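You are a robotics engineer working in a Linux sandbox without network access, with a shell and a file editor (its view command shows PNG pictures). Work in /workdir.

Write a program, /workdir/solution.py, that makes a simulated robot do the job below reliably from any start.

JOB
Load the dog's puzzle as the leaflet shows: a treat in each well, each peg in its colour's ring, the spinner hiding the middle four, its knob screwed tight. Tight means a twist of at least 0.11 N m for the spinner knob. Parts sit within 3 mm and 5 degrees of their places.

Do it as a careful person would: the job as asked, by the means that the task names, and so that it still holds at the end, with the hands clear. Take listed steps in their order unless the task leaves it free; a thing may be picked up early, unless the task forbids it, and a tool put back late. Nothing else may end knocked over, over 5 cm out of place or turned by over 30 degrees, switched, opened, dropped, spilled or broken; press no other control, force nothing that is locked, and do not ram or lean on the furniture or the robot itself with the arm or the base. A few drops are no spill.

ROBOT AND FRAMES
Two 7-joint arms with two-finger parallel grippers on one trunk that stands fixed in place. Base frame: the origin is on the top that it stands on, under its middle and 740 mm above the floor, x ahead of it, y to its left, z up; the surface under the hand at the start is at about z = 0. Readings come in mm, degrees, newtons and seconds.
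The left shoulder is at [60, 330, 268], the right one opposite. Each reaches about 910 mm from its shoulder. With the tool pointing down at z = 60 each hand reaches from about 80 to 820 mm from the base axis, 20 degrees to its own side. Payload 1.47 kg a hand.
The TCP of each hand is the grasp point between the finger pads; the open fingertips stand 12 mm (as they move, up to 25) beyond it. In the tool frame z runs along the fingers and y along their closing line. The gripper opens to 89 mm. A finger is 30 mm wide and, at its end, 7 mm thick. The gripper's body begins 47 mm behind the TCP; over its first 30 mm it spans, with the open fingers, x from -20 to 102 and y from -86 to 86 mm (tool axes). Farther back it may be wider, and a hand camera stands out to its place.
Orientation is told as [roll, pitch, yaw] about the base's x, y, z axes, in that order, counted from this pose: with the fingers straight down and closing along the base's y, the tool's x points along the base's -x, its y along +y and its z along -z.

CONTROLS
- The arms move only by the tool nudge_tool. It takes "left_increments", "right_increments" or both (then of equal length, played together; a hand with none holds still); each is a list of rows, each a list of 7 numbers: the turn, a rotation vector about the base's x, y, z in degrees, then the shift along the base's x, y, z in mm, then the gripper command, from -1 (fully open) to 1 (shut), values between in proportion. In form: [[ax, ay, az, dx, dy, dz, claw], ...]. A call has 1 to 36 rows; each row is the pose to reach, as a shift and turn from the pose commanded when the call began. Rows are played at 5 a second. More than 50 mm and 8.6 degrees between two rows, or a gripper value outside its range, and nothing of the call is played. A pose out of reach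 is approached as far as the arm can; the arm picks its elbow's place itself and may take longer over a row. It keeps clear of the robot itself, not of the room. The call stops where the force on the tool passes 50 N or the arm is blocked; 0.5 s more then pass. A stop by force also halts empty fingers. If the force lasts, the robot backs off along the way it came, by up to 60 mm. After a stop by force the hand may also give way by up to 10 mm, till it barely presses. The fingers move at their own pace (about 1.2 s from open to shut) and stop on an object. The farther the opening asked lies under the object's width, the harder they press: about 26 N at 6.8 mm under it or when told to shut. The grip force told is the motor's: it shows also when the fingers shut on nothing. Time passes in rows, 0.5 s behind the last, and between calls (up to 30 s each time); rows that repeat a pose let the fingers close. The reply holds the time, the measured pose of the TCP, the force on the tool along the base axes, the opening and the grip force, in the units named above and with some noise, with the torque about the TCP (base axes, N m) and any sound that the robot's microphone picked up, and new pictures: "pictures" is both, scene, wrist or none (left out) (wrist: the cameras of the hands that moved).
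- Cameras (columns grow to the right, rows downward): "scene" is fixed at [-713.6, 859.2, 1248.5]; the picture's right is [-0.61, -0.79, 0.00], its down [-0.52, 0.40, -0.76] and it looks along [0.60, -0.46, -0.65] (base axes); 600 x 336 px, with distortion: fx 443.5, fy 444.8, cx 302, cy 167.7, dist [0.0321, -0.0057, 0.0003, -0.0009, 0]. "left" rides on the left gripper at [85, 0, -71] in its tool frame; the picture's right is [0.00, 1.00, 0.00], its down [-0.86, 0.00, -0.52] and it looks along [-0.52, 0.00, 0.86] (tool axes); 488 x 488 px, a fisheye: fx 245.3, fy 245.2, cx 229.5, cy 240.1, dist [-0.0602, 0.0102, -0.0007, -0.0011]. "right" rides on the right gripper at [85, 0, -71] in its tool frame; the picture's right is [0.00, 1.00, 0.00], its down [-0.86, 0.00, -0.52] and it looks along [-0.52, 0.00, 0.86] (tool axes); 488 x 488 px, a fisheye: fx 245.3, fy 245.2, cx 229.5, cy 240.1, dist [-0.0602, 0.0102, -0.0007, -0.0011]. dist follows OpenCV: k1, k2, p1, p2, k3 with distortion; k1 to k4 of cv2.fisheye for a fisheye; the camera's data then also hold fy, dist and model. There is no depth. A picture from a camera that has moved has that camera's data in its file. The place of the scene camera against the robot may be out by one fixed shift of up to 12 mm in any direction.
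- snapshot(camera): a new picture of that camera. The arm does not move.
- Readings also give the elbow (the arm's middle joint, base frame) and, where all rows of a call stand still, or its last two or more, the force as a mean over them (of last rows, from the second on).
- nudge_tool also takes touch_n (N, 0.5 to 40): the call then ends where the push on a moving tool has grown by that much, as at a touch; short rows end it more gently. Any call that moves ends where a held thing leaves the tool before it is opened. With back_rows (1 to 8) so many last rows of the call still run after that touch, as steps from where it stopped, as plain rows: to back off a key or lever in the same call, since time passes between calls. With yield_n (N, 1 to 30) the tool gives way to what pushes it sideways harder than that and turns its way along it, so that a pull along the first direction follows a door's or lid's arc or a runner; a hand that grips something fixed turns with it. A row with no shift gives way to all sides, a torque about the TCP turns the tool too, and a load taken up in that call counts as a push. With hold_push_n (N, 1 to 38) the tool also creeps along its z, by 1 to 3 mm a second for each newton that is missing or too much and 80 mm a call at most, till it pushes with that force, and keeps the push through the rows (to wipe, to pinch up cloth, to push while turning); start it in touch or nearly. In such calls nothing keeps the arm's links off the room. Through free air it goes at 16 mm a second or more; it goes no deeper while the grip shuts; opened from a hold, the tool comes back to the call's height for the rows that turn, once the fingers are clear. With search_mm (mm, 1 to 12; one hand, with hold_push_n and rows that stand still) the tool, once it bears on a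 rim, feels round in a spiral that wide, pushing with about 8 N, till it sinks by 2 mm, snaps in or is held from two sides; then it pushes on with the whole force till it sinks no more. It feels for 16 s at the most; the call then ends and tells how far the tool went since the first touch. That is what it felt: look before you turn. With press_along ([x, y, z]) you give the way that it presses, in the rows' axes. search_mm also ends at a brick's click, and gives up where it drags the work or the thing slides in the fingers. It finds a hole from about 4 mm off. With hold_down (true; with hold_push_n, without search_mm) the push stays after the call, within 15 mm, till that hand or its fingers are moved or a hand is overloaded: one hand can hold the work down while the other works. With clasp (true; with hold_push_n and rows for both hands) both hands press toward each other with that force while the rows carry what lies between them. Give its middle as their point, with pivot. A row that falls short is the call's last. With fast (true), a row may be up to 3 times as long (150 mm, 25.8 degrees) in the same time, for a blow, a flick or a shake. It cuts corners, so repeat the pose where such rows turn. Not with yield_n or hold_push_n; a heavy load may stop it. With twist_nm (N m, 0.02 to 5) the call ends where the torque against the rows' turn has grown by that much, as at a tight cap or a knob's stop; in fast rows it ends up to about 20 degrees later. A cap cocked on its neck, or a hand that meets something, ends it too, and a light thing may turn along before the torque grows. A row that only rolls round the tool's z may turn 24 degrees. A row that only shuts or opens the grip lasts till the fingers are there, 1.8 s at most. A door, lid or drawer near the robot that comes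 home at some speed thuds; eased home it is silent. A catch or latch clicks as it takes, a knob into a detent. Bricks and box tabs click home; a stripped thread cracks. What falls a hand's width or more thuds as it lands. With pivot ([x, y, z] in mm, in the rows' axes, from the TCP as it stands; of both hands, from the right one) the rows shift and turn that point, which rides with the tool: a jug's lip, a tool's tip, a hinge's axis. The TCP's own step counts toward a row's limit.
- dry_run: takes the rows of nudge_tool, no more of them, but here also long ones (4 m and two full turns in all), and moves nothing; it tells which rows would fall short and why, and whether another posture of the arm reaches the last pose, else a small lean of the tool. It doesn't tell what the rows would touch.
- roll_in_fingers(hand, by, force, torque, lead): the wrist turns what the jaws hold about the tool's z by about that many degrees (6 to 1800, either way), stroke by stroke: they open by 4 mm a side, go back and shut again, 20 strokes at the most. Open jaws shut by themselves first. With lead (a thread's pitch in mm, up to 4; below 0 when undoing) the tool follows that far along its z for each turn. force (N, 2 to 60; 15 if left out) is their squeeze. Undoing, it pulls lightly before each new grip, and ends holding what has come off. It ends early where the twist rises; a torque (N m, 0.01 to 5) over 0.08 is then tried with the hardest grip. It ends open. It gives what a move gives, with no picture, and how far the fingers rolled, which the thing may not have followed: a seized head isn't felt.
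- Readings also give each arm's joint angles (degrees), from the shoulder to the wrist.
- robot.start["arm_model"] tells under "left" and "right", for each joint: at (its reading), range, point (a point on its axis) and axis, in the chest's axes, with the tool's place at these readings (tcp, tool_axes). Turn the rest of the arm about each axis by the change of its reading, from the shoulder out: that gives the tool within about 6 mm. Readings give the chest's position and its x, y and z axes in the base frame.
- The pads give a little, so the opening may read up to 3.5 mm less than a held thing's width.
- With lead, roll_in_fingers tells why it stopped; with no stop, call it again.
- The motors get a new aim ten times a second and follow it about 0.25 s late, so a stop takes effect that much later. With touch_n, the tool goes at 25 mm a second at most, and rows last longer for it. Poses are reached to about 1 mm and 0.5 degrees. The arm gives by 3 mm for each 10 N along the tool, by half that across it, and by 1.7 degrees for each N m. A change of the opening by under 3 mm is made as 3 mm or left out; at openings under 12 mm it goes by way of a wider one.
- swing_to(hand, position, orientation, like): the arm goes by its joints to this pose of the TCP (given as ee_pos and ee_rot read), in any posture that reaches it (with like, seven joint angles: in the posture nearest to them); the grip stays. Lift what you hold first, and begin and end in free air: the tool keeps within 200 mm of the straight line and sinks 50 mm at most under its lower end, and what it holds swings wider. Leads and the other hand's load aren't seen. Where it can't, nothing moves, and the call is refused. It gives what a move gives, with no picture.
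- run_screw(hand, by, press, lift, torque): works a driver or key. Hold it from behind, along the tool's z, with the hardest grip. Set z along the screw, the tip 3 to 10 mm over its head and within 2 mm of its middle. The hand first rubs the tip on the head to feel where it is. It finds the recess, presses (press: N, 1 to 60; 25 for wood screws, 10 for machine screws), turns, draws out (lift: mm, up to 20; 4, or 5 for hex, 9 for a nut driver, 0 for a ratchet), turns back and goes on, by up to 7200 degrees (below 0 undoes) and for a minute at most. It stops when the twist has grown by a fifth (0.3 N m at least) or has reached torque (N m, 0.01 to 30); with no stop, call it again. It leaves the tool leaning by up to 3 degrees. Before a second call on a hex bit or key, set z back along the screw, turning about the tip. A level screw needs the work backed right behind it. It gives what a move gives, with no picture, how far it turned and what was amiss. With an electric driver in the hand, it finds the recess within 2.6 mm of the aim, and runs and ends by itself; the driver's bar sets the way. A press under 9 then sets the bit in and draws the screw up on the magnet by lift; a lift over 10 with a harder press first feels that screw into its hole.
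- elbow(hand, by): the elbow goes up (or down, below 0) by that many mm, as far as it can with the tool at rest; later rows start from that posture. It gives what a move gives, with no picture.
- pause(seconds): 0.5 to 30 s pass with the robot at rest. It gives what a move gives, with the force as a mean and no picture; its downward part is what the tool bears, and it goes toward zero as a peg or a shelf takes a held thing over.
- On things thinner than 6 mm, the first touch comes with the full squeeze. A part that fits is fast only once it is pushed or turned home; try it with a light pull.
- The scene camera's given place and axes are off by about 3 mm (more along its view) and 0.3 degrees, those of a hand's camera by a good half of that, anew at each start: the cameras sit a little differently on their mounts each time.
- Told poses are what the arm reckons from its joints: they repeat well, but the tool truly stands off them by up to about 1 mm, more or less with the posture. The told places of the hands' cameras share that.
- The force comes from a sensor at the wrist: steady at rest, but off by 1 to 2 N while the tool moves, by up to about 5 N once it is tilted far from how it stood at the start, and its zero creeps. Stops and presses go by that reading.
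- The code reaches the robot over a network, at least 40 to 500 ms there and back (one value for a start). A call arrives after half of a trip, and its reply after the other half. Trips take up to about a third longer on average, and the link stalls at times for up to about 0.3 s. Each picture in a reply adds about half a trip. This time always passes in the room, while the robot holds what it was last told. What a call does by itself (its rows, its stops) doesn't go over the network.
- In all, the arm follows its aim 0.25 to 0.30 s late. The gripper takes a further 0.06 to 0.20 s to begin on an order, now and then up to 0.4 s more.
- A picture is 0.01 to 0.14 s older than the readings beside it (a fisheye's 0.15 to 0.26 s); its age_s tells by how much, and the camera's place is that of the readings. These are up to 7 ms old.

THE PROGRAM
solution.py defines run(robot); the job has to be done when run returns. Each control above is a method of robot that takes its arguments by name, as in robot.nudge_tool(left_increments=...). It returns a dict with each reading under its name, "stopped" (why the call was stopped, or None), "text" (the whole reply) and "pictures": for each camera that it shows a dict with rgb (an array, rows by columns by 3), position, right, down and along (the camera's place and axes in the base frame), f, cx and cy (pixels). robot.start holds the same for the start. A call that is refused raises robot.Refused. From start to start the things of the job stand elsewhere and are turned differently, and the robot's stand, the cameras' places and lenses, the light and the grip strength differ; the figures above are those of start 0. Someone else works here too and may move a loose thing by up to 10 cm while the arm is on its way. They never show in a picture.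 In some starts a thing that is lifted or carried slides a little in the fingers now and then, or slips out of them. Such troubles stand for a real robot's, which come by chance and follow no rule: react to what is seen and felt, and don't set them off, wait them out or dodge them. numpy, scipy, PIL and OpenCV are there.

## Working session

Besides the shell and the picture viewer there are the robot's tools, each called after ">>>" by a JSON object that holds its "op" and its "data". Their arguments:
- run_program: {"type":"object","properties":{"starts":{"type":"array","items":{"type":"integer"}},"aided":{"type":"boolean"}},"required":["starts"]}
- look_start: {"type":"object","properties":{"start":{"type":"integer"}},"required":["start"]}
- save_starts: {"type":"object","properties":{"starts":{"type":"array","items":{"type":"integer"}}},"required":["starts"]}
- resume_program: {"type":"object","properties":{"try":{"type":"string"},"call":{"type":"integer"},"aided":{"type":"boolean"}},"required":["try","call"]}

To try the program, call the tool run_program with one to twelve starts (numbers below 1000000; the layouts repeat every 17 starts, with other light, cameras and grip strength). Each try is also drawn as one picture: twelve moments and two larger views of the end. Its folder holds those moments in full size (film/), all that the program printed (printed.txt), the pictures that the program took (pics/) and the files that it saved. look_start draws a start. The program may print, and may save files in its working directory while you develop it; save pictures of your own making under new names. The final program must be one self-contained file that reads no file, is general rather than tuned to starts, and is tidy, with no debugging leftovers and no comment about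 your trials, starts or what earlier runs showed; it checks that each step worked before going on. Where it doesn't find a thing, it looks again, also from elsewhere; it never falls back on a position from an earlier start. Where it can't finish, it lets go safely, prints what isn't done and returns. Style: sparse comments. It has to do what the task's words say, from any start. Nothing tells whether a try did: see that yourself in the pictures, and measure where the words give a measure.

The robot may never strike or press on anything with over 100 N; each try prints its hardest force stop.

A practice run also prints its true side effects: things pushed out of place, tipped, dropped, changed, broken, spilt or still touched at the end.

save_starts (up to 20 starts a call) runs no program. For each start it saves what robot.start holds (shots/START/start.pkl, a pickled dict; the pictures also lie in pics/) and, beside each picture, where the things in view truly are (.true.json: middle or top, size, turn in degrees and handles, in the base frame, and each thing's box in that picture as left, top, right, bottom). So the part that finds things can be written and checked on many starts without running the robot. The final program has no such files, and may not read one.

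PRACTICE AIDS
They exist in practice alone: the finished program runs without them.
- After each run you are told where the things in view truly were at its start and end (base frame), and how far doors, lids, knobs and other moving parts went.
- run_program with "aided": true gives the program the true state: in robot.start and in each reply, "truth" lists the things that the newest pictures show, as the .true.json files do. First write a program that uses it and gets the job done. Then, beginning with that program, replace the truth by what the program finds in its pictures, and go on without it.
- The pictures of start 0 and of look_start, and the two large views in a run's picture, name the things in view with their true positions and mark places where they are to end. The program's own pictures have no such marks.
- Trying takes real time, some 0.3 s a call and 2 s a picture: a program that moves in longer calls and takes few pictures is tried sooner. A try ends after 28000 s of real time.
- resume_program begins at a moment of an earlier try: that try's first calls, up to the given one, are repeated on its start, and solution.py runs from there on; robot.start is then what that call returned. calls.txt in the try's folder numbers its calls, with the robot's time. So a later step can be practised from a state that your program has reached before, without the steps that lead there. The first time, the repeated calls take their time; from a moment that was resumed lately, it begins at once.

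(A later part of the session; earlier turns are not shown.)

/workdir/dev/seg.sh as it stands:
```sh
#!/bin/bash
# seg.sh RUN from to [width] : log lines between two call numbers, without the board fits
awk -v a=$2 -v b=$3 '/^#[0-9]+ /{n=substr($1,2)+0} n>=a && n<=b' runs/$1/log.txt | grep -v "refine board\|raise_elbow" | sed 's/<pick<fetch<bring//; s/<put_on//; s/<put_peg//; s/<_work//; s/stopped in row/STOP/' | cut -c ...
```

```bash
cd /workdir && dev/seg.sh 030_start11 20 48 170
```

```text
#20 dry right hand would fall short: row 26 (row 26: joint 7 at its end (1 is at the shoulder); short by 2.0 mm and 6.0 degrees; another posture of the arm reaches the la
#22 t54.8 r travel<approach<hover_over<pick<fetch  p[514.9, -237.0, 145.2] r[-0.2, 0.0, -48.5] F[0.0, -0.2, -0.2] T0.0 w54.1/0.1 J3=15.0 
#24 t57.0 r move  p[513.2, -233.0, 90.0] r[-0.3, 0.1, -48.5] F[0.1, 0.1, -0.3] T0.01 w54.1/0.1 J3=14.7 
#25 t58.1 r move {'touch_n': 6} p[513.2, -233.5, 87.9] r[-0.2, 0.0, -48.5] F[0.4, 0.4, -0.1] T0.0 w54.1/0.0 J3=14.6 
   fit pick blue [ 513.82 -233.17    0.  ] yaw -0.0 lean 0.0 d[ 0.31 -0.02  0.  ] m0.88
#27 t61.2 r pick<fetch<bring {'touch_n': 5} p[513.9, -233.1, 51.3] r[0.3, 0.1, -48.5] F[0.6, 0.0, -0.8] T0.01 w44.8/0.1 J3=13.9 
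#28 t62.7 r grip  p[514.0, -233.1, 51.8] r[0.3, 0.1, -48.5] F[0.5, 0.2, -0.1] T0.01 w29.6/21.9 J3=13.9 
   fit see_held blue [ 514.2  -233.05    0.  ] yaw -0.0 lean 0.0 d[0.16 0.13 0.  ] m0.93
#30 t64.9 r move<rise  p[513.1, -233.2, 145.0] r[-0.1, -0.1, -48.5] F[0.3, -0.5, -0.6] T0.01 w29.6/21.9 J3=15.5 
#32 t68.6 r travel<approach<bring  p[292.7, -367.7, 144.8] r[-0.2, -0.2, -109.2] F[0.4, -0.2, -0.2] T0.0 w29.6/22.3 J3=8.4 
   fit see_held blue [ 292.62 -368.06   92.39] yaw -60.7 lean 0.6 d[-0.    0.31 -0.62] m0.70
   fit see_held blue [ 292.61 -368.05   92.34] yaw -60.7 lean 0.6 d[0.   0.3  3.34] m0.70
   fit see_held blue [ 292.62 -368.06   92.32] yaw -60.7 lean 0.6 d[0.   0.31 7.32] m0.70
   fit see_held blue [ 292.78 -367.79   92.99] yaw -60.7 lean 0.6 d[-0.3   0.06  0.61] m0.70
#34 t70.9 r align<bring  p[291.3, -368.3, 94.5] r[0.1, 0.3, -109.1] F[-0.1, 0.0, -0.4] T0.0 w29.6/22.2 J3=9.6 
   fit see_held blue [ 291.45 -368.25   41.79] yaw -60.6 lean 0.3 d[ 0.   -0.19 -0.3 ] m0.61
   fit see_held blue [ 291.44 -368.25   41.75] yaw -60.6 lean 0.3 d[ 0.   -0.2   3.67] m0.61
   fit see_held blue [ 291.45 -368.25   41.73] yaw -60.6 lean 0.3 d[ 0.   -0.19  7.64] m0.61
   fit see_held blue [ 291.3  -368.5    41.18] yaw -60.6 lean 0.3 d[ 0.28 -0.05 -0.61] m0.61
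#36 t73.5 r lower<_ins {'touch_n': 3} p[298.4, -369.0, 89.1] r[0.1, 0.3, -109.1] F[-0.1, -0.2, -0.7] T0.01 w29.6/22.0 J3=9.8 
Retrying: HARNESS blue let go 6.6 off
#37 t75.4 r grip<let_go  p[298.2, -369.0, 88.9] r[0.1, 0.3, -109.1] F[-0.1, -0.2, -0.6] T0.01 w43.2/0.1 J3=9.8 
#38 t76.9 r move<rise<let_go  p[297.9, -368.9, 145.3] r[0.1, 0.3, -109.1] F[-0.1, -0.2, -0.5] T0.0 w43.2/0.0 J3=8.1 
   fit measure blue [ 291.48 -368.39   29.92] yaw 89.1 lean 0.0 d[ 0.02 -0.09  3.92] m0.34
#40 t80.0 r grip<press_home<_ph  p[298.1, -368.9, 145.0] r[0.0, 0.3, -109.1] F[-0.1, -0.2, -0.4] T0.01 w0.0/18.2 J3=8.1 
#41 t81.3 r move<press_home<_ph  p[291.6, -368.8, 115.3] r[0.0, 0.3, -109.1] F[0.3, 0.3, -0.1] T0.01 w0.0/17.6 J3=9.3 
#42 t84.4 r move<press_home<_ph {'touch_n': 3} p[292.0, -368.9, 106.5] r[0.0, 0.3, -109.1] F[-0.3, 0.1, 0.5] T0.0 w0.0/15.9 J3=9.4 STOP 11 (right hand): the force on the 
#43 t85.7 r move<rise<press_home<_ph  p[291.4, -368.1, 145.1] r[0.2, 0.3, -109.1] F[-0.1, 0.0, -0.1] T0.0 w0.0/18.0 J3=8.3 
Retrying: PRESS False [([-0.0, 0.0, 55.0], 19)]
Retrying: it is not seated
#44 t87.6 r grip<let_go<recover  p[291.5, -368.0, 144.9] r[0.1, 0.3, -109.1] F[-0.1, 0.1, 0.1] T0.0 w14.1/0.1 J3=8.3 
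#45 t90.3 r travel<look_round<examine<_examine<recover  p[326.9, -373.8, 145.0] r[-0.2, -0.4, -69.3] F[0.1, 0.2, -0.4] T0.01 w88.8/0.1 J3=1.3 
#47 t96.0 r travel<look_round<examine<_examine<recover  p[326.5, -373.9, 144.7] r[0.0, -0.3, 170.4] F[-0.1, 0.1, -0.4] T0.01 w88.8/0.0 J3=25.6 
```

```bash
cd /workdir; ls; wc -l src/*.py; cat build.sh; cat src/c_task.py
```

```text
bdrop.sh
build.sh
dev
pics
runs
shots
solution.py
src
src_v1
src_v2
src_v3
src_v4
src_v5
src_v6
src_v7
start0
  562 src/a_vision.py
  167 src/b_arm.py
  758 src/c_task.py
   23 src/x_carry.py
   28 src/x_cock.py
   65 src/x_drop.py
   17 src/x_gap.py
   14 src/x_turn.py
   58 src/z_debug.py
 1692 total
#!/bin/bash
cd /workdir
cat src/a_vision.py src/b_arm.py src/c_task.py > solution.py
[ "$1" = final ] || cat src/z_debug.py >> solution.py
python3 -c "import ast;ast.parse(open('solution.py').read())"


# For each kind of part: its width, the height of the band that is gripped, and how far the fingertips reach past that.
GRIPS = {'treat': (26.0, 8.0, 1.0), 'spinner': (31.0, 19.0, 9.0), 'knob': (32.5, 9.0, 5.0),
         **{colour: (30.5, 41.5, 14.5) for colour in COLOURS}}
# The (radius, height) of the cylinders that a standing part takes up.
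TIERS = {'treat': [(13, 16)], 'knob': [(16, 19)], 'spinner': [(72, 8), (16, 28)], **{colour: [(23, 18), (15, 51)] for colour in COLOURS}}
LOOKOUTS = [(330, 330), (330, 110), (300, 520), (240, 60), (430, 400)]
SEARCH_GRID = list(itertools.product((320, 470, 160), (0, 160, -160, 320, -320, 500, -500)))
MIDDLE = np.zeros(2)
TILT_RANGE = (-55.0, 30.0)
LEAF_ORBIT, LEAF_WIDTH, LEAF_TOP = 46.5, 52.0, 7.4
THREAD_PITCH, SCREWING_Z = 1.25, 96.5
TIGHT_NM = 0.2
CENTRED_MM = 2.0
TRIES = 8


def by_faces(held):
    """Tells whether a part that lies so in the tool's frame has its axis along the fingers' closing line."""
    return abs(held[1, 2]) > 0.7


def grip_width(kind, held):
    return SHAPES[kind].height if by_faces(held) else GRIPS[kind][0]


def righting_tilt(held):
    """The tilt of the hand at which that part is upright."""
    return 0.0 if by_faces(held) else np.degrees(np.arctan2(-held[0, 2], -held[2, 2]))


class Puzzle:
    def __init__(self, robot):
        self.robot = robot
        self.arms = [Arm(robot, 'left'), Arm(robot, 'right')]
        self.board = None
        self.rings = np.zeros((4, 4))
        self.seen = {kind: [] for kind in GRIPS}
        self.fitted = {}
        # For each well in which a treat lies flat: how far that is off its middle.
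        self.filled = {}
        self.failures = []
        # The kind of part being worked on, and its pose if it has been found fallen.
        self.kind, self.stray = 'treat', None
        # The arm in use, the kind of part that it holds, and that part's pose in the tool's frame.
        self.arm, self.load, self.held = self.arms[0], None, None
        self.askew = False

    # Seeing

    def carried(self, view):
        return [(SHAPES[self.load], view.tool @ self.held)] if self.load else []

    def on_the_board(self, board):
        return [(POST, board)] + [(SHAPES[kind], board @ pose) for kind, pose in self.fitted.items()]

    def see_board(self, view, focus=None):
        """Measures the board anew in this view; tells whether it was seen."""
        middle_open = 'spinner' not in self.fitted

        def refine(guess):
            others = self.carried(view) + self.on_the_board(guess)
            return fit(board_shape(middle_open), guess, [view], (8, 8, 0.5, 0.1, 0.1, 4), others=others, focus=focus)
        pose, match = (None, 0) if self.board is None else refine(self.board)
        if match < 0.7:
            guess = spot_board(view, middle_open, self.carried(view))
            if guess is not None:
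                if self.board is not None and abs(wrap(yaw_of(guess) - yaw_of(self.board))) > 90:
                    guess = guess @ upright((0, 0), 0, 180)
                pose, match = best_of([(pose, match), refine(guess)])
        if match < 0.55:
            return False
        anchor = np.r_[MIDDLE if focus is None else focus, BOARD_TOP]
        yaw = yaw_of(pose)
        self.board = upright((apply(pose, anchor) - turn('z', yaw) @ anchor)[:2], 0, yaw)
        return True

    def note(self, view):
        """Remembers the loose parts in this view, and gives them."""
        found = {kind: spot_knob(view) if kind == 'knob' else spot_part(view, kind) for kind in GRIPS if kind not in ('treat', self.load, *self.fitted)}
        found['treat'] = spot_treats(view, self.board)
        for kind, poses in found.items():
            for pose in poses:
                self.forget(kind, pose)
                self.seen[kind].append(pose)
        return found

    def forget(self, kind, pose):
        self.seen[kind] = [p for p in self.seen[kind] if apart(p[:2, 3], pose[:2, 3]) > 22]

    def look(self, arm):
        view = arm.view()
        if self.see_board(view):
            self.rings += ring_shares(view, self.board)
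        self.note(view)
        return view

    def survey(self, enough, arms=None, z=260.0):
        """Looks over the table from one place after another until enough() holds."""
        for (x, y), arm in itertools.product(LOOKOUTS, arms or self.arms):
            if enough():
                return
            self.use(arm)
            if arm.travel(arm.lookout(x, y, z)):
                self.look(arm)

    def look_round(self, xy):
        """Gives views of a place from three sides."""
        arm = min(self.arms, key=lambda a: abs(apart(xy, a.base) - 430) + 90 * (a is not self.arm))
        if not arm.calibrated:
            self.calibrate(arm)
        self.use(arm)
        arm.raise_elbow()
        xy = np.array([min(xy[0], 490), xy[1]])
        xy = arm.base + np.clip(apart(xy, arm.base), FREE_RADIUS + 10, 600) * heading(arm.bearing(xy))
        arm.asked_opening = FULL_OPENING
        rolls = np.array([45, 165, 285]) + 15 * (len(self.failures) % 3)
        return [self.look(arm) for roll in (rolls if arm.roll_of(arm.stance()) < 180 else rolls[::-1])
                if arm.travel(np.r_[xy, TRAVEL_Z, arm.yaw_for(xy, roll), 0])]

    def examine(self, xy):
        """Searches round a place for a fallen part of the kind being worked on."""
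        kind, self.stray = self.kind, None
        views = self.look_round(xy)
        if len(views) < 2:
            return
        self.seen[kind] = [pose for pose in self.seen[kind] if apart(pose[:2, 3], views[0].tool[:2, 3]) > 150 or
                           fit(SHAPES[kind], pose, views, (4, 4, 0, 0, 0, 0), (5, 3, 2))[1] > 0.65]
        if kind != 'treat' and any(apart(pose[:2, 3], xy) < 150 for pose in self.seen[kind]):
            return
        self.stray = find_stray(kind, views, self.board, self.on_the_board(self.board), self.columns())
        if kind == 'treat' and self.stray is None:
            for well in set(map(tuple, WELLS)) - set(self.filled):
                if apart(self.site(well), xy) < 140:
                    self.settle(well, views)

    def calibrate(self, arm):
        """Finds how the hand's camera sits, by looking at the board from several sides."""
        self.use(arm)
        views = []
        for roll, z in ((40, 190), (100, TRAVEL_Z), (170, TRAVEL_Z), (240, TRAVEL_Z)):
            middle = self.board[:2, 3]
            yaw = arm.yaw_for(middle, roll)
            if arm.travel(np.r_[middle + 25 * heading(yaw), z, yaw, 0]):
                before, view = self.board, arm.view()
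                if self.see_board(view):
                    views = views + [view] if apart(before[:2, 3], self.board[:2, 3]) < 9 else [view]
                    self.note(view)
        if len(views) >= 3:
            mount, match = calibrate(views, self.board, 'spinner' not in self.fitted)
            if match > 0.6:
                arm.mount, arm.calibrated = mount, True

    # Choosing stances

    def use(self, arm):
        """Makes this the working arm, with the other one out of the way."""
        self.arm = arm
        for other in self.arms:
            if other is not arm:
                other.park()

    def site(self, spot, z=0.0):
        return apply(self.board, np.r_[spot, z])

    def columns(self, ignore=None):
        """(x, y, radius, top) of all that stands on the table, but for the board and the part at ignore."""
        parts = [(kind, pose) for kind, poses in self.seen.items() for pose in poses] + \
                [(kind, self.board @ pose) for kind, pose in self.fitted.items()]
        return [(*arm.base, 76, 330) for arm in self.arms] + [(0, 0, 62, 999), (*self.board[:2, 3], 6, POST_TOP)] + \
               [(*pose[:2, 3], radius, pose[2, 3] + top) for kind, pose in parts for radius, top in TIERS[kind]
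                if ignore is None or apart(pose[:2, 3], ignore) > 15]

    def crowding(self, stance, opening, ignore=None, over_board=False):
        """A penalty that grows as the hand comes near anything."""
        spheres = gripper_spheres(opening)
        centres, radii = apply(tool_pose(stance), spheres[:, :3]), spheres[:, 3]
        gaps = [np.min(np.hypot(np.maximum(np.hypot(*(centres[:, :2] - (x, y)).T) - radius, 0),
                                np.maximum(centres[:, 2] - top, 0)) - radii) for x, y, radius, top in self.columns(ignore)]
        if not over_board:
            outside = abs(apply(np.linalg.inv(self.board), centres)) - np.r_[BOARD_HALF, BOARD_TOP]
            gaps.append(np.min(np.linalg.norm(np.maximum(outside, 0), axis=1) - radii))
        # The leaflet leans back behind the parts.
        foot = max(530.0, stance[0] + 45)
        gaps.append(np.min((foot + 0.5 * centres[:, 2] - centres[:, 0]) * 0.89 - radii))
        return float(np.sum(np.maximum(15 - np.array(gaps), 0) ** 2) / 10)

    @staticmethod
    def strain(arm, stance):
        """A penalty for stances at the limits of the arm or far from where it is."""
        reach, bend = np.transpose([arm.wrist(stance), arm.wrist(at_height(stance, TRAVEL_Z))])
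        roll = arm.roll_of(stance)
        return max(0, max(reach) - 615) + max(0, 150 - min(reach)) + 3 * max(0, 27 - min(bend)) + \
            0.3 * max(0, abs(roll - 180) - 145) + 0.01 * abs(roll - arm.roll_of(arm.stance()))

    def grasp_stance(self, kind, pose, yaw, tilt):
        """The stance for taking a part, at the nearest yaw that suits it."""
        (_, band, depth), lean = GRIPS[kind], lean_of(pose)
        point = apply(pose, [0, 0, band])
        ground = max(SHAPES[kind].levels(pose)[0] + LEAF_TOP * (kind == 'spinner'), BOARD_TOP * on_board(self.board, point))
        if 6 < lean < 174:
            period = 90 if kind in ('treat', 'knob') and 60 < lean < 120 else 180
            yaw += wrap(np.degrees(np.arctan2(pose[1, 2], pose[0, 2])) - yaw, period)
            depth = depth if lean < 45 else 8.0
        elif kind in SYMMETRY:
            # Each pad meets two lobes of the knob, or a flat of the spinner's hub.
            yaw += wrap(yaw_of(pose) + 22.5 - yaw, 45)
        if not on_board(self.board, point):
            # Close to the board's side, the fingers are set off from it.
            local = apply(np.linalg.inv(self.board), point)[:2]
            away = self.board[:2, :2] @ (local - np.clip(local, -BOARD_HALF, BOARD_HALF))
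            point[:2] += heading(yaw) * (heading(yaw) @ away) * max(0, 20 / np.linalg.norm(away) - 1)
        along = tool_pose([0, 0, 0, yaw, tilt])[:3, 2]
        tips = point + depth * along
        tips[2] = max(tips[2], ground + 2 + 14 * abs(np.sin(np.radians(tilt))))
        return np.r_[tips - along * fingertip(GRIPS[kind][0]), yaw, tilt]

    def grasps(self, kind, pose, target):
        """(penalty, arm, stance) for the ways to take a part."""
        xy, options = apply(pose, [0, 0, GRIPS[kind][1]])[:2], []
        for arm in self.arms:
            # Near its own foot an arm has to lean the hand, with the camera outward.
            radius = min(apart(xy, arm.base), apart(target, arm.base) + 30)
            lean = 0.0 if radius > 222 else min(4 + (222 - radius) * 0.19, 27.0)
            detour = 25 * (apart(target, arm.base) > 690) + 10 * (not arm.calibrated) + 0.3 * lean + \
                0.1 * max(0, -arm.side * xy[1] - 120) + 10 * (kind == 'knob' and lean > 0)
            rolls, tilts = range(20, 341, 10) if lean == 0 else range(165, 196, 15), [lean]
            if lean_of(pose) > 6:
                rolls, tilts = range(45, 360, 90), range(-50, 31, 10)
            for roll, tilt in itertools.product(rolls, tilts):
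                stance = self.grasp_stance(kind, pose, arm.yaw_for(xy, roll), tilt)
                held = np.linalg.inv(tool_pose(stance)) @ pose
                penalty = detour + self.strain(arm, stance) + \
                    self.crowding(stance, grip_width(kind, held) + 16, pose[:2, 3], on_board(self.board, xy))
                if lean_of(pose) > 6:
                    righting = righting_tilt(held)
                    penalty += 0.6 * abs(righting - np.clip(righting, *TILT_RANGE)) + (1 if kind == 'spinner' else 0.1) * abs(righting) + \
                        (40 + 0.2 * abs(tilt)) * by_faces(held)
                options.append((penalty, arm, stance))
        return sorted(options, key=lambda option: option[0])

    def placing_stance(self, point, yaw):
        """The stance at which the held part has its foot at this point, and is as upright as the wrist allows."""
        tilt = np.clip(righting_tilt(self.held), *TILT_RANGE)
        return np.r_[point - tool_pose([0, 0, 0, yaw, tilt])[:3, :3] @ self.held[:3, 3], yaw, tilt]

    def fitting_stance(self, spot, z, yaw):
        """The same for a place on the board; for the spinner, at the nearest yaw that lays its leaves over the wells."""
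        if self.load == 'spinner':
            yaw += wrap(yaw_of(self.board) - yaw_of(tool_pose(self.placing_stance(np.zeros(3), yaw)) @ self.held), 90)
        return self.placing_stance(self.site(spot, z), yaw)

    def approach(self, options):
        """Travels to above the best of these stances that its arm can reach, and gives it."""
        def alike(arm, stance, others, angle):
            return sum(a is arm and apart(s, stance) < 40 and np.abs(s[3:] - stance[3:]).max() < angle for a, s in others)
        options = sorted(options, key=lambda option: option[0] + 15 * alike(*option[1:], self.failures, 30))
        for from_parking in (False, True):
            if from_parking:
                self.arm.park()
            tried = []
            for _, arm, stance in options:
                if sum(a is arm for a, _ in tried) >= 9 or alike(arm, stance, tried, 19):
                    continue
                tried.append((arm, stance))
                self.use(arm)
                arm.raise_elbow()
                path = arm.route(stance)
                arrived = arm.can_reach(path + line(path[-1], stance)) and arm.travel(stance)
                self.check_grip()
                if arrived:
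                    return stance
        raise Trouble('out of reach')

    # Taking a part

    def find(self, kind):
        """The pose of a loose part of this kind; a fallen one comes first."""
        self.kind = kind
        self.survey(lambda: self.stray is not None or self.seen[kind])
        for xy in SEARCH_GRID:
            if self.stray is None and not self.seen[kind]:
                self.examine(xy)
< truncated lines 317-498 >
...)[2])] + line(at_height(goal, arm.stance()[2]), goal, 1.5), touch_n=force)
        self.check_grip()

    def insert(self, spot, mouth, seat):
        """Lowers the part to its seat, and feels for the way in if it bears on the rim."""
        arm, peg = self.arm, self.load in COLOURS
        # The push of a spiral search would swing a peg in the fingers, so that is tried at a few places instead.
        for shift, search in ((0, False), (0, True), (1.5, False), (-1.5, True)):
            self.lower(spot + peg * shift * heading(arm.stance()[3] - yaw_of(self.board)), seat - 3, 4)
            if search and not peg and self.foot() > seat + 2:
                arm.play([arm.stance()] * 3, hold_push_n=8, search_mm=3, press_along=[0, 0, -1])
                self.check_grip()
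            if self.foot() < seat + 2:
                return
            if peg and self.foot() > mouth - 1.5:
                # On the rim its height is known, so the picture tells how far it has shifted in the fingers.
                self.held[:3, 3] += arm.tool()[2, :3] * (mouth - self.foot())
                self.see_held(standing=True)
            arm.move(at_height(arm.stance(), arm.stance()[2] + mouth + 4 - self.foot()), 10)
            self.align(spot, mouth + 4)
        raise Trouble('it does not go in')

    def put_treat(self, well):
        if well not in self.filled:
            self.bring('treat', well, BOARD_TOP + 6, BOARD_TOP - 6)
            tips = apply(self.arm.aim, [(x, 0, fingertip(24)) for x in (-14, 14)])[:, 2].min()
            self.lower(well, self.foot() - (tips - BOARD_TOP - 0.5), 2)
            # Fingers that only just open guide the treat as it sinks.
            self.arm.grip(GRIPS['treat'][0] + 1)
            self.let_go()
            self.see_treat(well)
        for _ in range(4):
            if np.linalg.norm(self.filled[well]) > CENTRED_MM:
                self.centre_treat(self.site(well)[:2], self.filled.pop(well))
                self.see_treat(well)

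    def see_treat(self, well):
        pose = flat_treat(self.overlook(well), self.site(well))
        if pose is None:
            raise Trouble('the treat is not seen flat in its well')
        self.filled[well] = (pose[:3, 3] - self.site(well))[:2]

    def settle(self, well, views):
        """Finds out whether this well holds a treat, and tips it over until it lies flat."""
        for _ in range(10):
            centre = self.site(well)[:2]
            pose = find_in_well(views, centre, self.on_the_board(self.board))
            if pose is None:
                return
            if lean_of(pose) == 0:
                self.filled[well] = pose[:2, 3] - centre
                return
            self.tip_over(pose, centre)
            views = self.look_round(centre)
        raise Trouble('a treat does not lie flat')

    def reach_in(self, point, way=None):
        """Brings a corner of the shut fingers over a point in a well, leaning along way or any way. Gives the stance for that point."""
        options = []
        for arm, roll in itertools.product(self.arms, range(40, 321, 20) if way is None else (90, 270)):
            stance = np.r_[0, 0, 0, arm.yaw_for(point, roll), -45]
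            if way is not None:
                stance[3] += wrap(np.degrees(np.arctan2(way[1], way[0])) - stance[3], 180)
            stance[:3] = point - apply(tool_pose(stance), [-15, 0, fingertip(0)])
            options.append((self.strain(arm, stance) + 3 * self.crowding(stance, 0, None, True) + 30 * (arm is not self.arm), arm, stance))
            arm.asked_opening = 0
        stance = self.approach(options)
        self.arm.move(at_height(stance, stance[2] + 25), 20)
        return stance

    def tip_over(self, pose, centre):
        """Pushes high up on the face of a treat that leans or stands on edge in a well."""
        normal, inward = pose[:3, 2], np.r_[centre - apply(pose, [0, 0, 8])[:2], 0]
        normal = normal * np.sign(normal[2] if abs(normal[2]) > 0.25 else -normal @ inward)
        way = -normal[:2] / np.linalg.norm(normal[:2])
        spot = apply(pose, [0, 0, 8]) + 8 * normal + 9 * np.r_[way * normal[2], np.linalg.norm(normal[:2])]
        start, end = (np.r_[centre + way * np.clip(way @ (p[:2] - centre), -11.5, 11.5), max(p[2], LEDGE + 1.5)]
                      for p in (spot + 9 * normal, spot - 24 * normal))
        stance = self.reach_in(start, way)
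        arm, goal = self.arm, stance + np.r_[end - start, 0, 0]
        if not arm.move(stance, 3, touch_n=2):
            # The corner has landed on the treat, and drags it over by its top.
            stance[2] = arm.stance()[2] - 1.2
            goal[2] = min(goal[2], stance[2]) if abs(normal[2]) > 0.25 else stance[2] - 1
        arm.play([stance] + line(stance, goal, 1.0), touch_n=12)
        arm.rise()

    def centre_treat(self, centre, offset):
        """Presses lightly on a treat that lies flat in a well, and slides it to the middle."""
        stance = self.reach_in(np.r_[centre + offset, PIT_FLOOR + SHAPES['treat'].height])
        arm = self.arm
        arm.move(at_height(stance, stance[2] - 3), 2, touch_n=2)
        start = arm.stance()
        goal = start - np.r_[offset, 0, 0, 0]
        if start[2] < stance[2] + 2.5:
            arm.play([start] * 4 + line(start, goal, 0.7) + [goal] * 2, hold_push_n=3, press_along=[0, 0, -1])
        else:
            self.failures.append((arm, stance))
        arm.rise()

    def measure(self, view, kind):
        """A fitted part's pose on the board, as this view shows it, or None."""
        others = [(SHAPES[other], self.board @ pose) for other, pose in self.fitted.items()
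                  if other != kind and (kind == 'spinner' or other != 'spinner')]
        spread = (0.3, 0.3, 4, 0.3, 0.3, 15 * (kind in SYMMETRY))
        guesses = [self.board @ self.fitted[kind] @ upright(MIDDLE, 0, yaw) for yaw in range(0, SYMMETRY.get(kind, 1), 15)]
        pose, match = best_of(fit(SHAPES[kind], guess, [view], spread, others=others) for guess in guesses)
        return np.linalg.inv(self.board) @ pose if match > 0.25 else None

    def put_on(self, kind, spot, mouth, seat):
        self.bring(kind, spot, mouth + 6, seat)
        self.insert(spot, mouth, seat)
        self.fitted[kind] = upright(spot, seat)
        self.seen[kind] = []
        self.let_go()
        pose = self.measure(self.look(self.arm), kind)
        if pose is None or abs(pose[2, 3] - seat) > 4 or kind in COLOURS and not self.press_home(self.site(spot, seat + SHAPES[kind].height)):
            del self.fitted[kind]
            raise Trouble('it is not seated')

    def press_home(self, top):
        """Presses lightly on the head of a peg with the shut fingers; tells whether they meet it at this point."""
        arm = self.arm
        arm.grip(0)
        stance = arm.stance()
        stance[:3] += top + [0, 0, 11 * abs(np.tan(np.radians(stance[4])))] - apply(tool_pose(stance), [0, 0, fingertip(0)])
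        arm.move(at_height(stance, stance[2] + 14), 20)
        arm.move(at_height(stance, stance[2] - 4), 1, touch_n=3)
        miss = arm.stance()[2] - stance[2]
        arm.rise()
        return abs(miss) < 2.5

    def put_peg(self, colour):
        wells = max(itertools.permutations(range(4)), key=lambda wells: self.rings[range(4), wells].sum())
        self.put_on(colour, CORNER_WELLS[wells[COLOURS.index(colour)]], BOARD_TOP, LEDGE)

    def overlook(self, spot):
        """Gives a view from above this place on the board."""
        point = self.site(spot, TRAVEL_Z)
        if apart(self.arm.stance(), point) > 60 or self.arm.stance()[4] < -20:
            stances = [(arm, np.r_[point, arm.yaw_for(point, roll), 0]) for arm in self.arms for roll in range(20, 341, 20)]
            self.approach([(self.strain(arm, stance) + 20 * (arm is not self.arm), arm, stance) for arm, stance in stances])
        return self.look(self.arm)

    def square_spinner(self):
        """Checks that the leaves lie over the wells; if not, takes one leaf by its sides and leads it there."""
        for _ in range(4):
            pose = self.measure(self.overlook(MIDDLE), 'spinner')
            if pose is None:
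                raise Trouble('the spinner is not in sight')
            error = wrap(yaw_of(pose), 90)
            if abs(error) < 2:
                return
            options = []
            for arm, leaf in itertools.product(self.arms, range(45, 360, 90)):
                point = self.site(LEAF_ORBIT * heading(leaf + error), BOARD_TOP + 2 + fingertip(LEAF_WIDTH))
                for facing in (0, 180):
                    middle = arm.yaw_for(point, 180)
                    stance = np.r_[point, middle + wrap(yaw_of(self.board) + leaf + error + facing - middle), 0]
                    penalty = self.strain(arm, stance) + self.crowding(stance, LEAF_WIDTH + 12, self.site(MIDDLE), True)
                    options.append((penalty + 20 * (arm is not self.arm), arm, stance))
                arm.asked_opening = LEAF_WIDTH + 12
            stance = self.approach(options)
            arm, middle = self.arm, self.site(MIDDLE)
            arm.move(at_height(stance, 95))
            if not arm.move(stance, 5, touch_n=4):
                raise Trouble('the fingers met something')
            arm.grip(LEAF_WIDTH - 2)
            arm.play([np.r_[middle + turn('z', -angle) @ (stance[:3] - middle), stance[3] - angle, 0]
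                      for angle in np.r_[np.linspace(0, error, 2 + int(abs(error) / 4)), error]], touch_n=10)
            arm.grip(LEAF_WIDTH + 12)
            arm.rise()
        raise Trouble('the spinner does not stay over the wells')

    def put_knob(self):
        if 'knob' in self.fitted:
            self.overlook(MIDDLE)
            self.arm.grip(GRIPS['knob'][0] + 14)
        else:
            self.bring('knob', MIDDLE, POST_TOP + 5, POST_SHOULDER)
            self.insert(MIDDLE, POST_TOP, POST_TOP - 3)
            self.load, self.seen['knob'], self.fitted['knob'] = None, [], upright(MIDDLE, POST_SHOULDER)
            stance = self.arm.stance()
            sweep = min(300.0, 160 + self.arm.side * (self.arm.roll_of(stance) - 180))
            self.arm.play(line(stance, stance - [0, 0, 0, sweep, 0], swing=12), hold_push_n=4, twist_nm=0.1)
        if not any(self.turn_knob(1800, TIGHT_NM) and self.knob_is_tight() for _ in range(5)):
            raise Trouble('the knob does not get tight')
        self.let_go()
        pose = self.measure(self.look(self.arm), 'knob')
        if pose is not None and pose[2, 3] > POST_SHOULDER + 4.5:
            self.turn_knob(-400, 2 * TIGHT_NM)
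            raise Trouble('the knob jams on its thread')

    def turn_knob(self, angle, torque):
        """Rolls the knob on its post; tells whether it came to a stop."""
        arm = self.arm
        if arm.read('opening') > GRIPS['knob'][0] + 5:
            arm.move(np.r_[self.site(MIDDLE, SCREWING_Z), arm.stance()[3], 0], 5, touch_n=6)
            arm.grip(0)
        if abs(arm.read('opening') - GRIPS['knob'][0]) > 6:
            del self.fitted['knob']
            raise Trouble('the knob is not on its post')
        arm.take(self.robot.roll_in_fingers(hand=arm.name, by=angle, force=15, torque=torque, lead=THREAD_PITCH * np.sign(angle).item()))
        arm.asked_opening = float(arm.read('opening'))
        return bool(arm.reply['stopped'])

    def knob_is_tight(self):
        """Turns the knob on, degree by degree, to read how hard it resists."""
        arm = self.arm
        arm.grip(0)
        for _ in range(30):
            arm.play([arm.stance() - [0, 0, 0, 1, 0]] * 2)
            if arm.read('ft_torque')[2] >= TIGHT_NM:
                return True
        return False

    # The job

    def recover(self, keep_load):
        """Gets the hand clear after a failed step, and looks for the part if it is no longer held."""
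        arm = self.arm
        self.failures.append((arm, arm.stance()))
        if self.load:
            arm.rise()
            self.check_grip()
            if not keep_load:
                self.set_down(self.site(MIDDLE))
            return
        self.let_go()
        if self.board is not None and self.kind not in self.fitted:
            self.examine(arm.stance()[:2])

    def attempt(self, step, *arguments):
        for count in range(TRIES):
            try:
                if count:
                    self.recover(keep_load=count % 2)
                step(*arguments)
                return True
            except (Trouble, self.robot.Refused, ValueError, cv2.error) as trouble:
                print(f'Retrying: {trouble}')
        return False

    def find_board(self):
        for arm in self.arms:
            self.look(arm)
        self.survey(lambda: self.board is not None and len(self.seen['treat']) >= 6 and all(self.seen.values()))
        for z in (190.0, 330.0):
            self.survey(lambda: self.board is not None, z=z)
        if self.board is None:
            raise Trouble('the board is not found')

    def withdraw(self):
        """Stands down what is still held, and takes both hands clear."""
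        if self.load:
            try:
                self.set_down(self.site(MIDDLE))
            except Trouble:
                self.arm.move(at_height(self.arm.stance(), 20), 5, touch_n=3)
        if self.load or self.arm.stance()[2] < TRAVEL_Z - 5:
            self.let_go()
        for arm in self.arms:
            arm.park()

    def far_first(self, wells):
        """The wells in an order in which no treat is carried over a full one."""
        source = np.mean([pose[:2, 3] for pose in self.seen['treat']] or [self.arms[0].base], 0)
        return sorted(map(tuple, wells), key=lambda well: -apart(self.site(well), source))

    def work(self):
        """Does the steps in their order; gives the names of those that are left undone."""
        if not self.attempt(self.find_board):
            return ['anything, as the board was not found']
        steps = [('a treat in a middle well', self.put_treat, well) for well in self.far_first(MIDDLE_WELLS)] + \
                [('the spinner', self.put_on, 'spinner', MIDDLE, POST_TOP, BOARD_TOP), ('the knob', self.put_knob),
                 ('the turn of the spinner', self.square_spinner)] + \
                [('a treat in a corner well', self.put_treat, well) for well in self.far_first(CORNER_WELLS)] + \
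                [(f'the {colour} peg', self.put_peg, colour) for colour in COLOURS] + \
                [('the turn of the spinner', self.square_spinner)]
        while steps and self.attempt(*steps[0][1:]):
            steps.pop(0)
        return [step[0] for step in steps] + \
               ['centring a treat' for offset in self.filled.values() if np.linalg.norm(offset) > 3]


def run(robot):
    puzzle = Puzzle(robot)
    undone = puzzle.work()
    try:
        puzzle.withdraw()
    except robot.Refused:
        undone.append('taking the hands clear')
    print('Not done: ' + ', '.join(undone) if undone else 'The puzzle is loaded.')
```

```bash
cd /workdir; sed -n 236,425p src/c_task.py
```

```text
                if lean_of(pose) > 6:
                    righting = righting_tilt(held)
                    penalty += 0.6 * abs(righting - np.clip(righting, *TILT_RANGE)) + (1 if kind == 'spinner' else 0.1) * abs(righting) + \
                        (40 + 0.2 * abs(tilt)) * by_faces(held)
                options.append((penalty, arm, stance))
        return sorted(options, key=lambda option: option[0])

    def placing_stance(self, point, yaw):
        """The stance at which the held part has its foot at this point, and is as upright as the wrist allows."""
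        tilt = np.clip(righting_tilt(self.held), *TILT_RANGE)
        return np.r_[point - tool_pose([0, 0, 0, yaw, tilt])[:3, :3] @ self.held[:3, 3], yaw, tilt]

    def fitting_stance(self, spot, z, yaw):
        """The same for a place on the board; for the spinner, at the nearest yaw that lays its leaves over the wells."""
        if self.load == 'spinner':
            yaw += wrap(yaw_of(self.board) - yaw_of(tool_pose(self.placing_stance(np.zeros(3), yaw)) @ self.held), 90)
        return self.placing_stance(self.site(spot, z), yaw)

    def approach(self, options):
        """Travels to above the best of these stances that its arm can reach, and gives it."""
        def alike(arm, stance, others, angle):
            return sum(a is arm and apart(s, stance) < 40 and np.abs(s[3:] - stance[3:]).max() < angle for a, s in others)
        options = sorted(options, key=lambda option: option[0] + 15 * alike(*option[1:], self.failures, 30))
        for from_parking in (False, True):
            if from_parking:
                self.arm.park()
            tried = []
            for _, arm, stance in options:
                if sum(a is arm for a, _ in tried) >= 9 or alike(arm, stance, tried, 19):
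                    continue
                tried.append((arm, stance))
                self.use(arm)
                arm.raise_elbow()
                path = arm.route(stance)
                arrived = arm.can_reach(path + line(path[-1], stance)) and arm.travel(stance)
                self.check_grip()
                if arrived:
                    return stance
        raise Trouble('out of reach')

    # Taking a part

    def find(self, kind):
        """The pose of a loose part of this kind; a fallen one comes first."""
        self.kind = kind
        self.survey(lambda: self.stray is not None or self.seen[kind])
        for xy in SEARCH_GRID:
            if self.stray is None and not self.seen[kind]:
                self.examine(xy)
        if self.stray is not None:
            return self.stray
        if not self.seen[kind]:
            raise Trouble('not found')
        if kind == 'treat':
            return max(self.seen[kind], key=lambda p: min(apart(p[:2, 3], arm.base) for arm in self.arms) + 99 * p[2, 3])
        return self.seen[kind][-1]

    def hover_over(self, kind, pose, target):
        """Brings an open hand over the part, following it if it was moved. Gives its pose, the stance for it and the view."""
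        for _ in range(4):
            options = self.grasps(kind, pose, target)
            if not options[0][1].calibrated:
                self.calibrate(options[0][1])
            for arm in self.arms:
                arm.asked_opening = GRIPS[kind][0] + 24
            self.forget(kind, pose)
            stance = self.approach(options)
            view = self.arm.view()
            found = self.note(view)[kind]
            if pose is self.stray:
                return pose, stance, view
            if not found:
                raise Trouble('not where it was')
            expected, pose = pose, min(found, key=lambda p: apart(p[:2, 3], pose[:2, 3]))
            if apart(expected[:2, 3], pose[:2, 3]) < 15:
                return pose, self.grasp_stance(kind, pose, *stance[3:]), view
        raise Trouble('it keeps moving')

    def pick(self, kind, target):
        """Takes a part of this kind and lifts it."""
        pose, stance, far = self.hover_over(kind, self.find(kind), target)
        arm, shape, fallen = self.arm, SHAPES[kind], pose is self.stray
        self.stray = None
        tips = apply(tool_pose(stance), [(x, 0, fingertip(GRIPS[kind][0])) for x in (-14, 14)])[:, 2].min()
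        rise = apply(pose, shape.lumps[-1])[:, 2].max() + 12 - tips
        if not (arm.move(at_height(stance, max(stance[2] + rise, 90))) and arm.move(at_height(stance, stance[2] + rise), 5, touch_n=6)):
            raise Trouble('the hand met something')
        near = arm.view()
        self.forget(kind, pose)
        if kind == 'treat' and not fallen:
            pose = fit(shape, pose, [far, near], (5, 5, 5, 0, 0, 0))[0]
            pose[2, 3] = min((0.0, TRAY_FLOOR, BOARD_TOP), key=lambda z: abs(z - pose[2, 3]))
        spread = (1, 1, 0, 0, 0, 2) if fallen else (5, 5, 0, 0, 0, 20 * (kind in SYMMETRY))
        pose, match = fit(shape, pose, [near], spread, (3, 2) if fallen else (8, 5, 3, 2))
        if match < (0.25 if fallen else 0.5):
            raise Trouble('not where it was')
        stance = self.grasp_stance(kind, pose, *stance[3:])
        above = at_height(stance, stance[2] + rise - 4)
        arm.asked_opening = grip_width(kind, np.linalg.inv(tool_pose(stance)) @ pose) + 14
        arm.play(line(arm.stance(), above, 5) + [above] * 4 * fallen + line(above, stance, 5), touch_n=5)
        short = arm.stance()[2] - stance[2]
        if short > (7.5 if lean_of(pose) > 45 else 2.5):
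            raise Trouble('the fingers met something')
        if short > 2.5:
            arm.move(arm.stance() + [0, 0, 1.5, 0, 0])
        arm.grip(0)
        self.load, self.held = kind, np.linalg.inv(arm.tool()) @ pose
        self.held[1, 3] -= apply(self.held, [0, 0, GRIPS[kind][1]])[1]
        self.askew = lean_of(pose) > 6
        self.see_held(standing=True)
        arm.rise()
        self.check_grip()

    def fetch(self, kind, target):
        """Takes a part, and takes it anew until it is held squarely by a hand that reaches the target."""
        for _ in range(5):
            if not self.load:
                self.pick(kind, target)
            if not (self.askew or apart(target, self.arm.base) > 700 or kind == 'knob' and lean_of(self.held) < 177):
                return
            self.set_down(target)
        raise Trouble('no good grip')

    def check_grip(self):
        if self.load and abs(self.arm.read('opening') - grip_width(self.load, self.held) + 1.7) > 5:
            self.load = None
            raise Trouble('it is not in the fingers')

    def see_held(self, standing=False):
        """Measures anew how the part lies in the fingers, and gives the view."""
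        self.check_grip()
        view, shape = self.arm.view(), SHAPES[self.load]
        frame, spin = turn('z', self.arm.stance()[3]), 5 * (self.load in SYMMETRY)
        pose = view.tool @ self.held
        if standing:
            slid, match = fit(shape, pose, [view], (3, 1, 0, 0, 0, spin), (6, 4, 3, 2), frame=frame)
        else:
            # A carried part may slide down; a shift across is believed only where it explains the picture clearly better.
            slid, match = best_of(fit(shape, pose_of([0, 0, -drop]) @ pose, [view], (0, 0.5, 4, 0, 0, spin), (5, 3, 2), frame=frame)
                                  for drop in (0, 4, 8))
            shifted, better = fit(shape, slid, [view], (4, 0.5, 4, 0, 0, spin), frame=frame)
            if better > max(match + 0.15, 0.65):
                slid, match = shifted, better
        if match > 0.4:
            self.held = np.linalg.inv(view.tool) @ slid
        return view

    def foot(self):
        return (self.arm.tool() @ self.held)[2, 3]

    def let_go(self):
        self.arm.grip(self.arm.read('opening') + 13.5)
        self.load = None
        self.arm.rise()

    def set_down(self, target):
        """Stands the held part on a bare spot, from where an upright hand can take it to the target."""
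        arm, kind = self.arm, self.load
        radius, columns = TIERS[kind][0][0], np.array(self.columns())

        def awkwardness(arm, xy):
            return max(0, abs(apart(xy, arm.base) - 450) - 190)

        def penalty(xy):
            room = min(np.min(np.hypot(*(columns[:, :2] - xy).T) - columns[:, 2]), 520 - xy[0],
                       np.max(abs(apply(np.linalg.inv(self.board), [*xy, 0])[:2]) - BOARD_HALF)) - radius
            return 3 * max(0, 45 - room) + awkwardness(arm, xy) + 0.03 * apart(xy, arm.stance()) + \
                min(awkwardness(a, xy) + awkwardness(a, target) for a in self.arms)
        spots = sorted(map(np.array, itertools.product(range(160, 481, 20), range(-560, 561, 20))), key=penalty)
        for _ in range(8):
            xy = spots[0]
            spots = [spot for spot in spots if apart(spot, xy) > 70]
            stances = [self.placing_stance(np.r_[xy, 0], arm.yaw_for(xy, roll)) for roll in range(20, 341, 20)]
            stance = self.approach([(self.strain(arm, s) + self.crowding(s, GRIPS[kind][0] + 12), arm, s) for s in stances])
            view = self.see_held()
            pixels = view.project(lathe([(r, 0) for r in np.linspace(5, radius + 22, 6)], xy))
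            visible = view.sample(view.clear * (1 - view.cover(self.carried(view), 4)), pixels) > 0.99
            if np.sum(visible & (view.sample(view.mask('bare'), pixels) < 0.5)) > 0.06 * visible.sum():
                continue
            arm.move(self.placing_stance(np.r_[xy, -3], stance[3]), 5, touch_n=3)
            self.check_grip()
            pose = arm.tool() @ self.held
            if SHAPES[kind].levels(pose)[0] < (10 if self.askew else 6):
                self.let_go()
                if self.askew:
                    return self.examine(xy)
                return self.seen[kind].append(upright(xy, 0, yaw_of(pose)))
            arm.rise()
        raise Trouble('no free spot')
```

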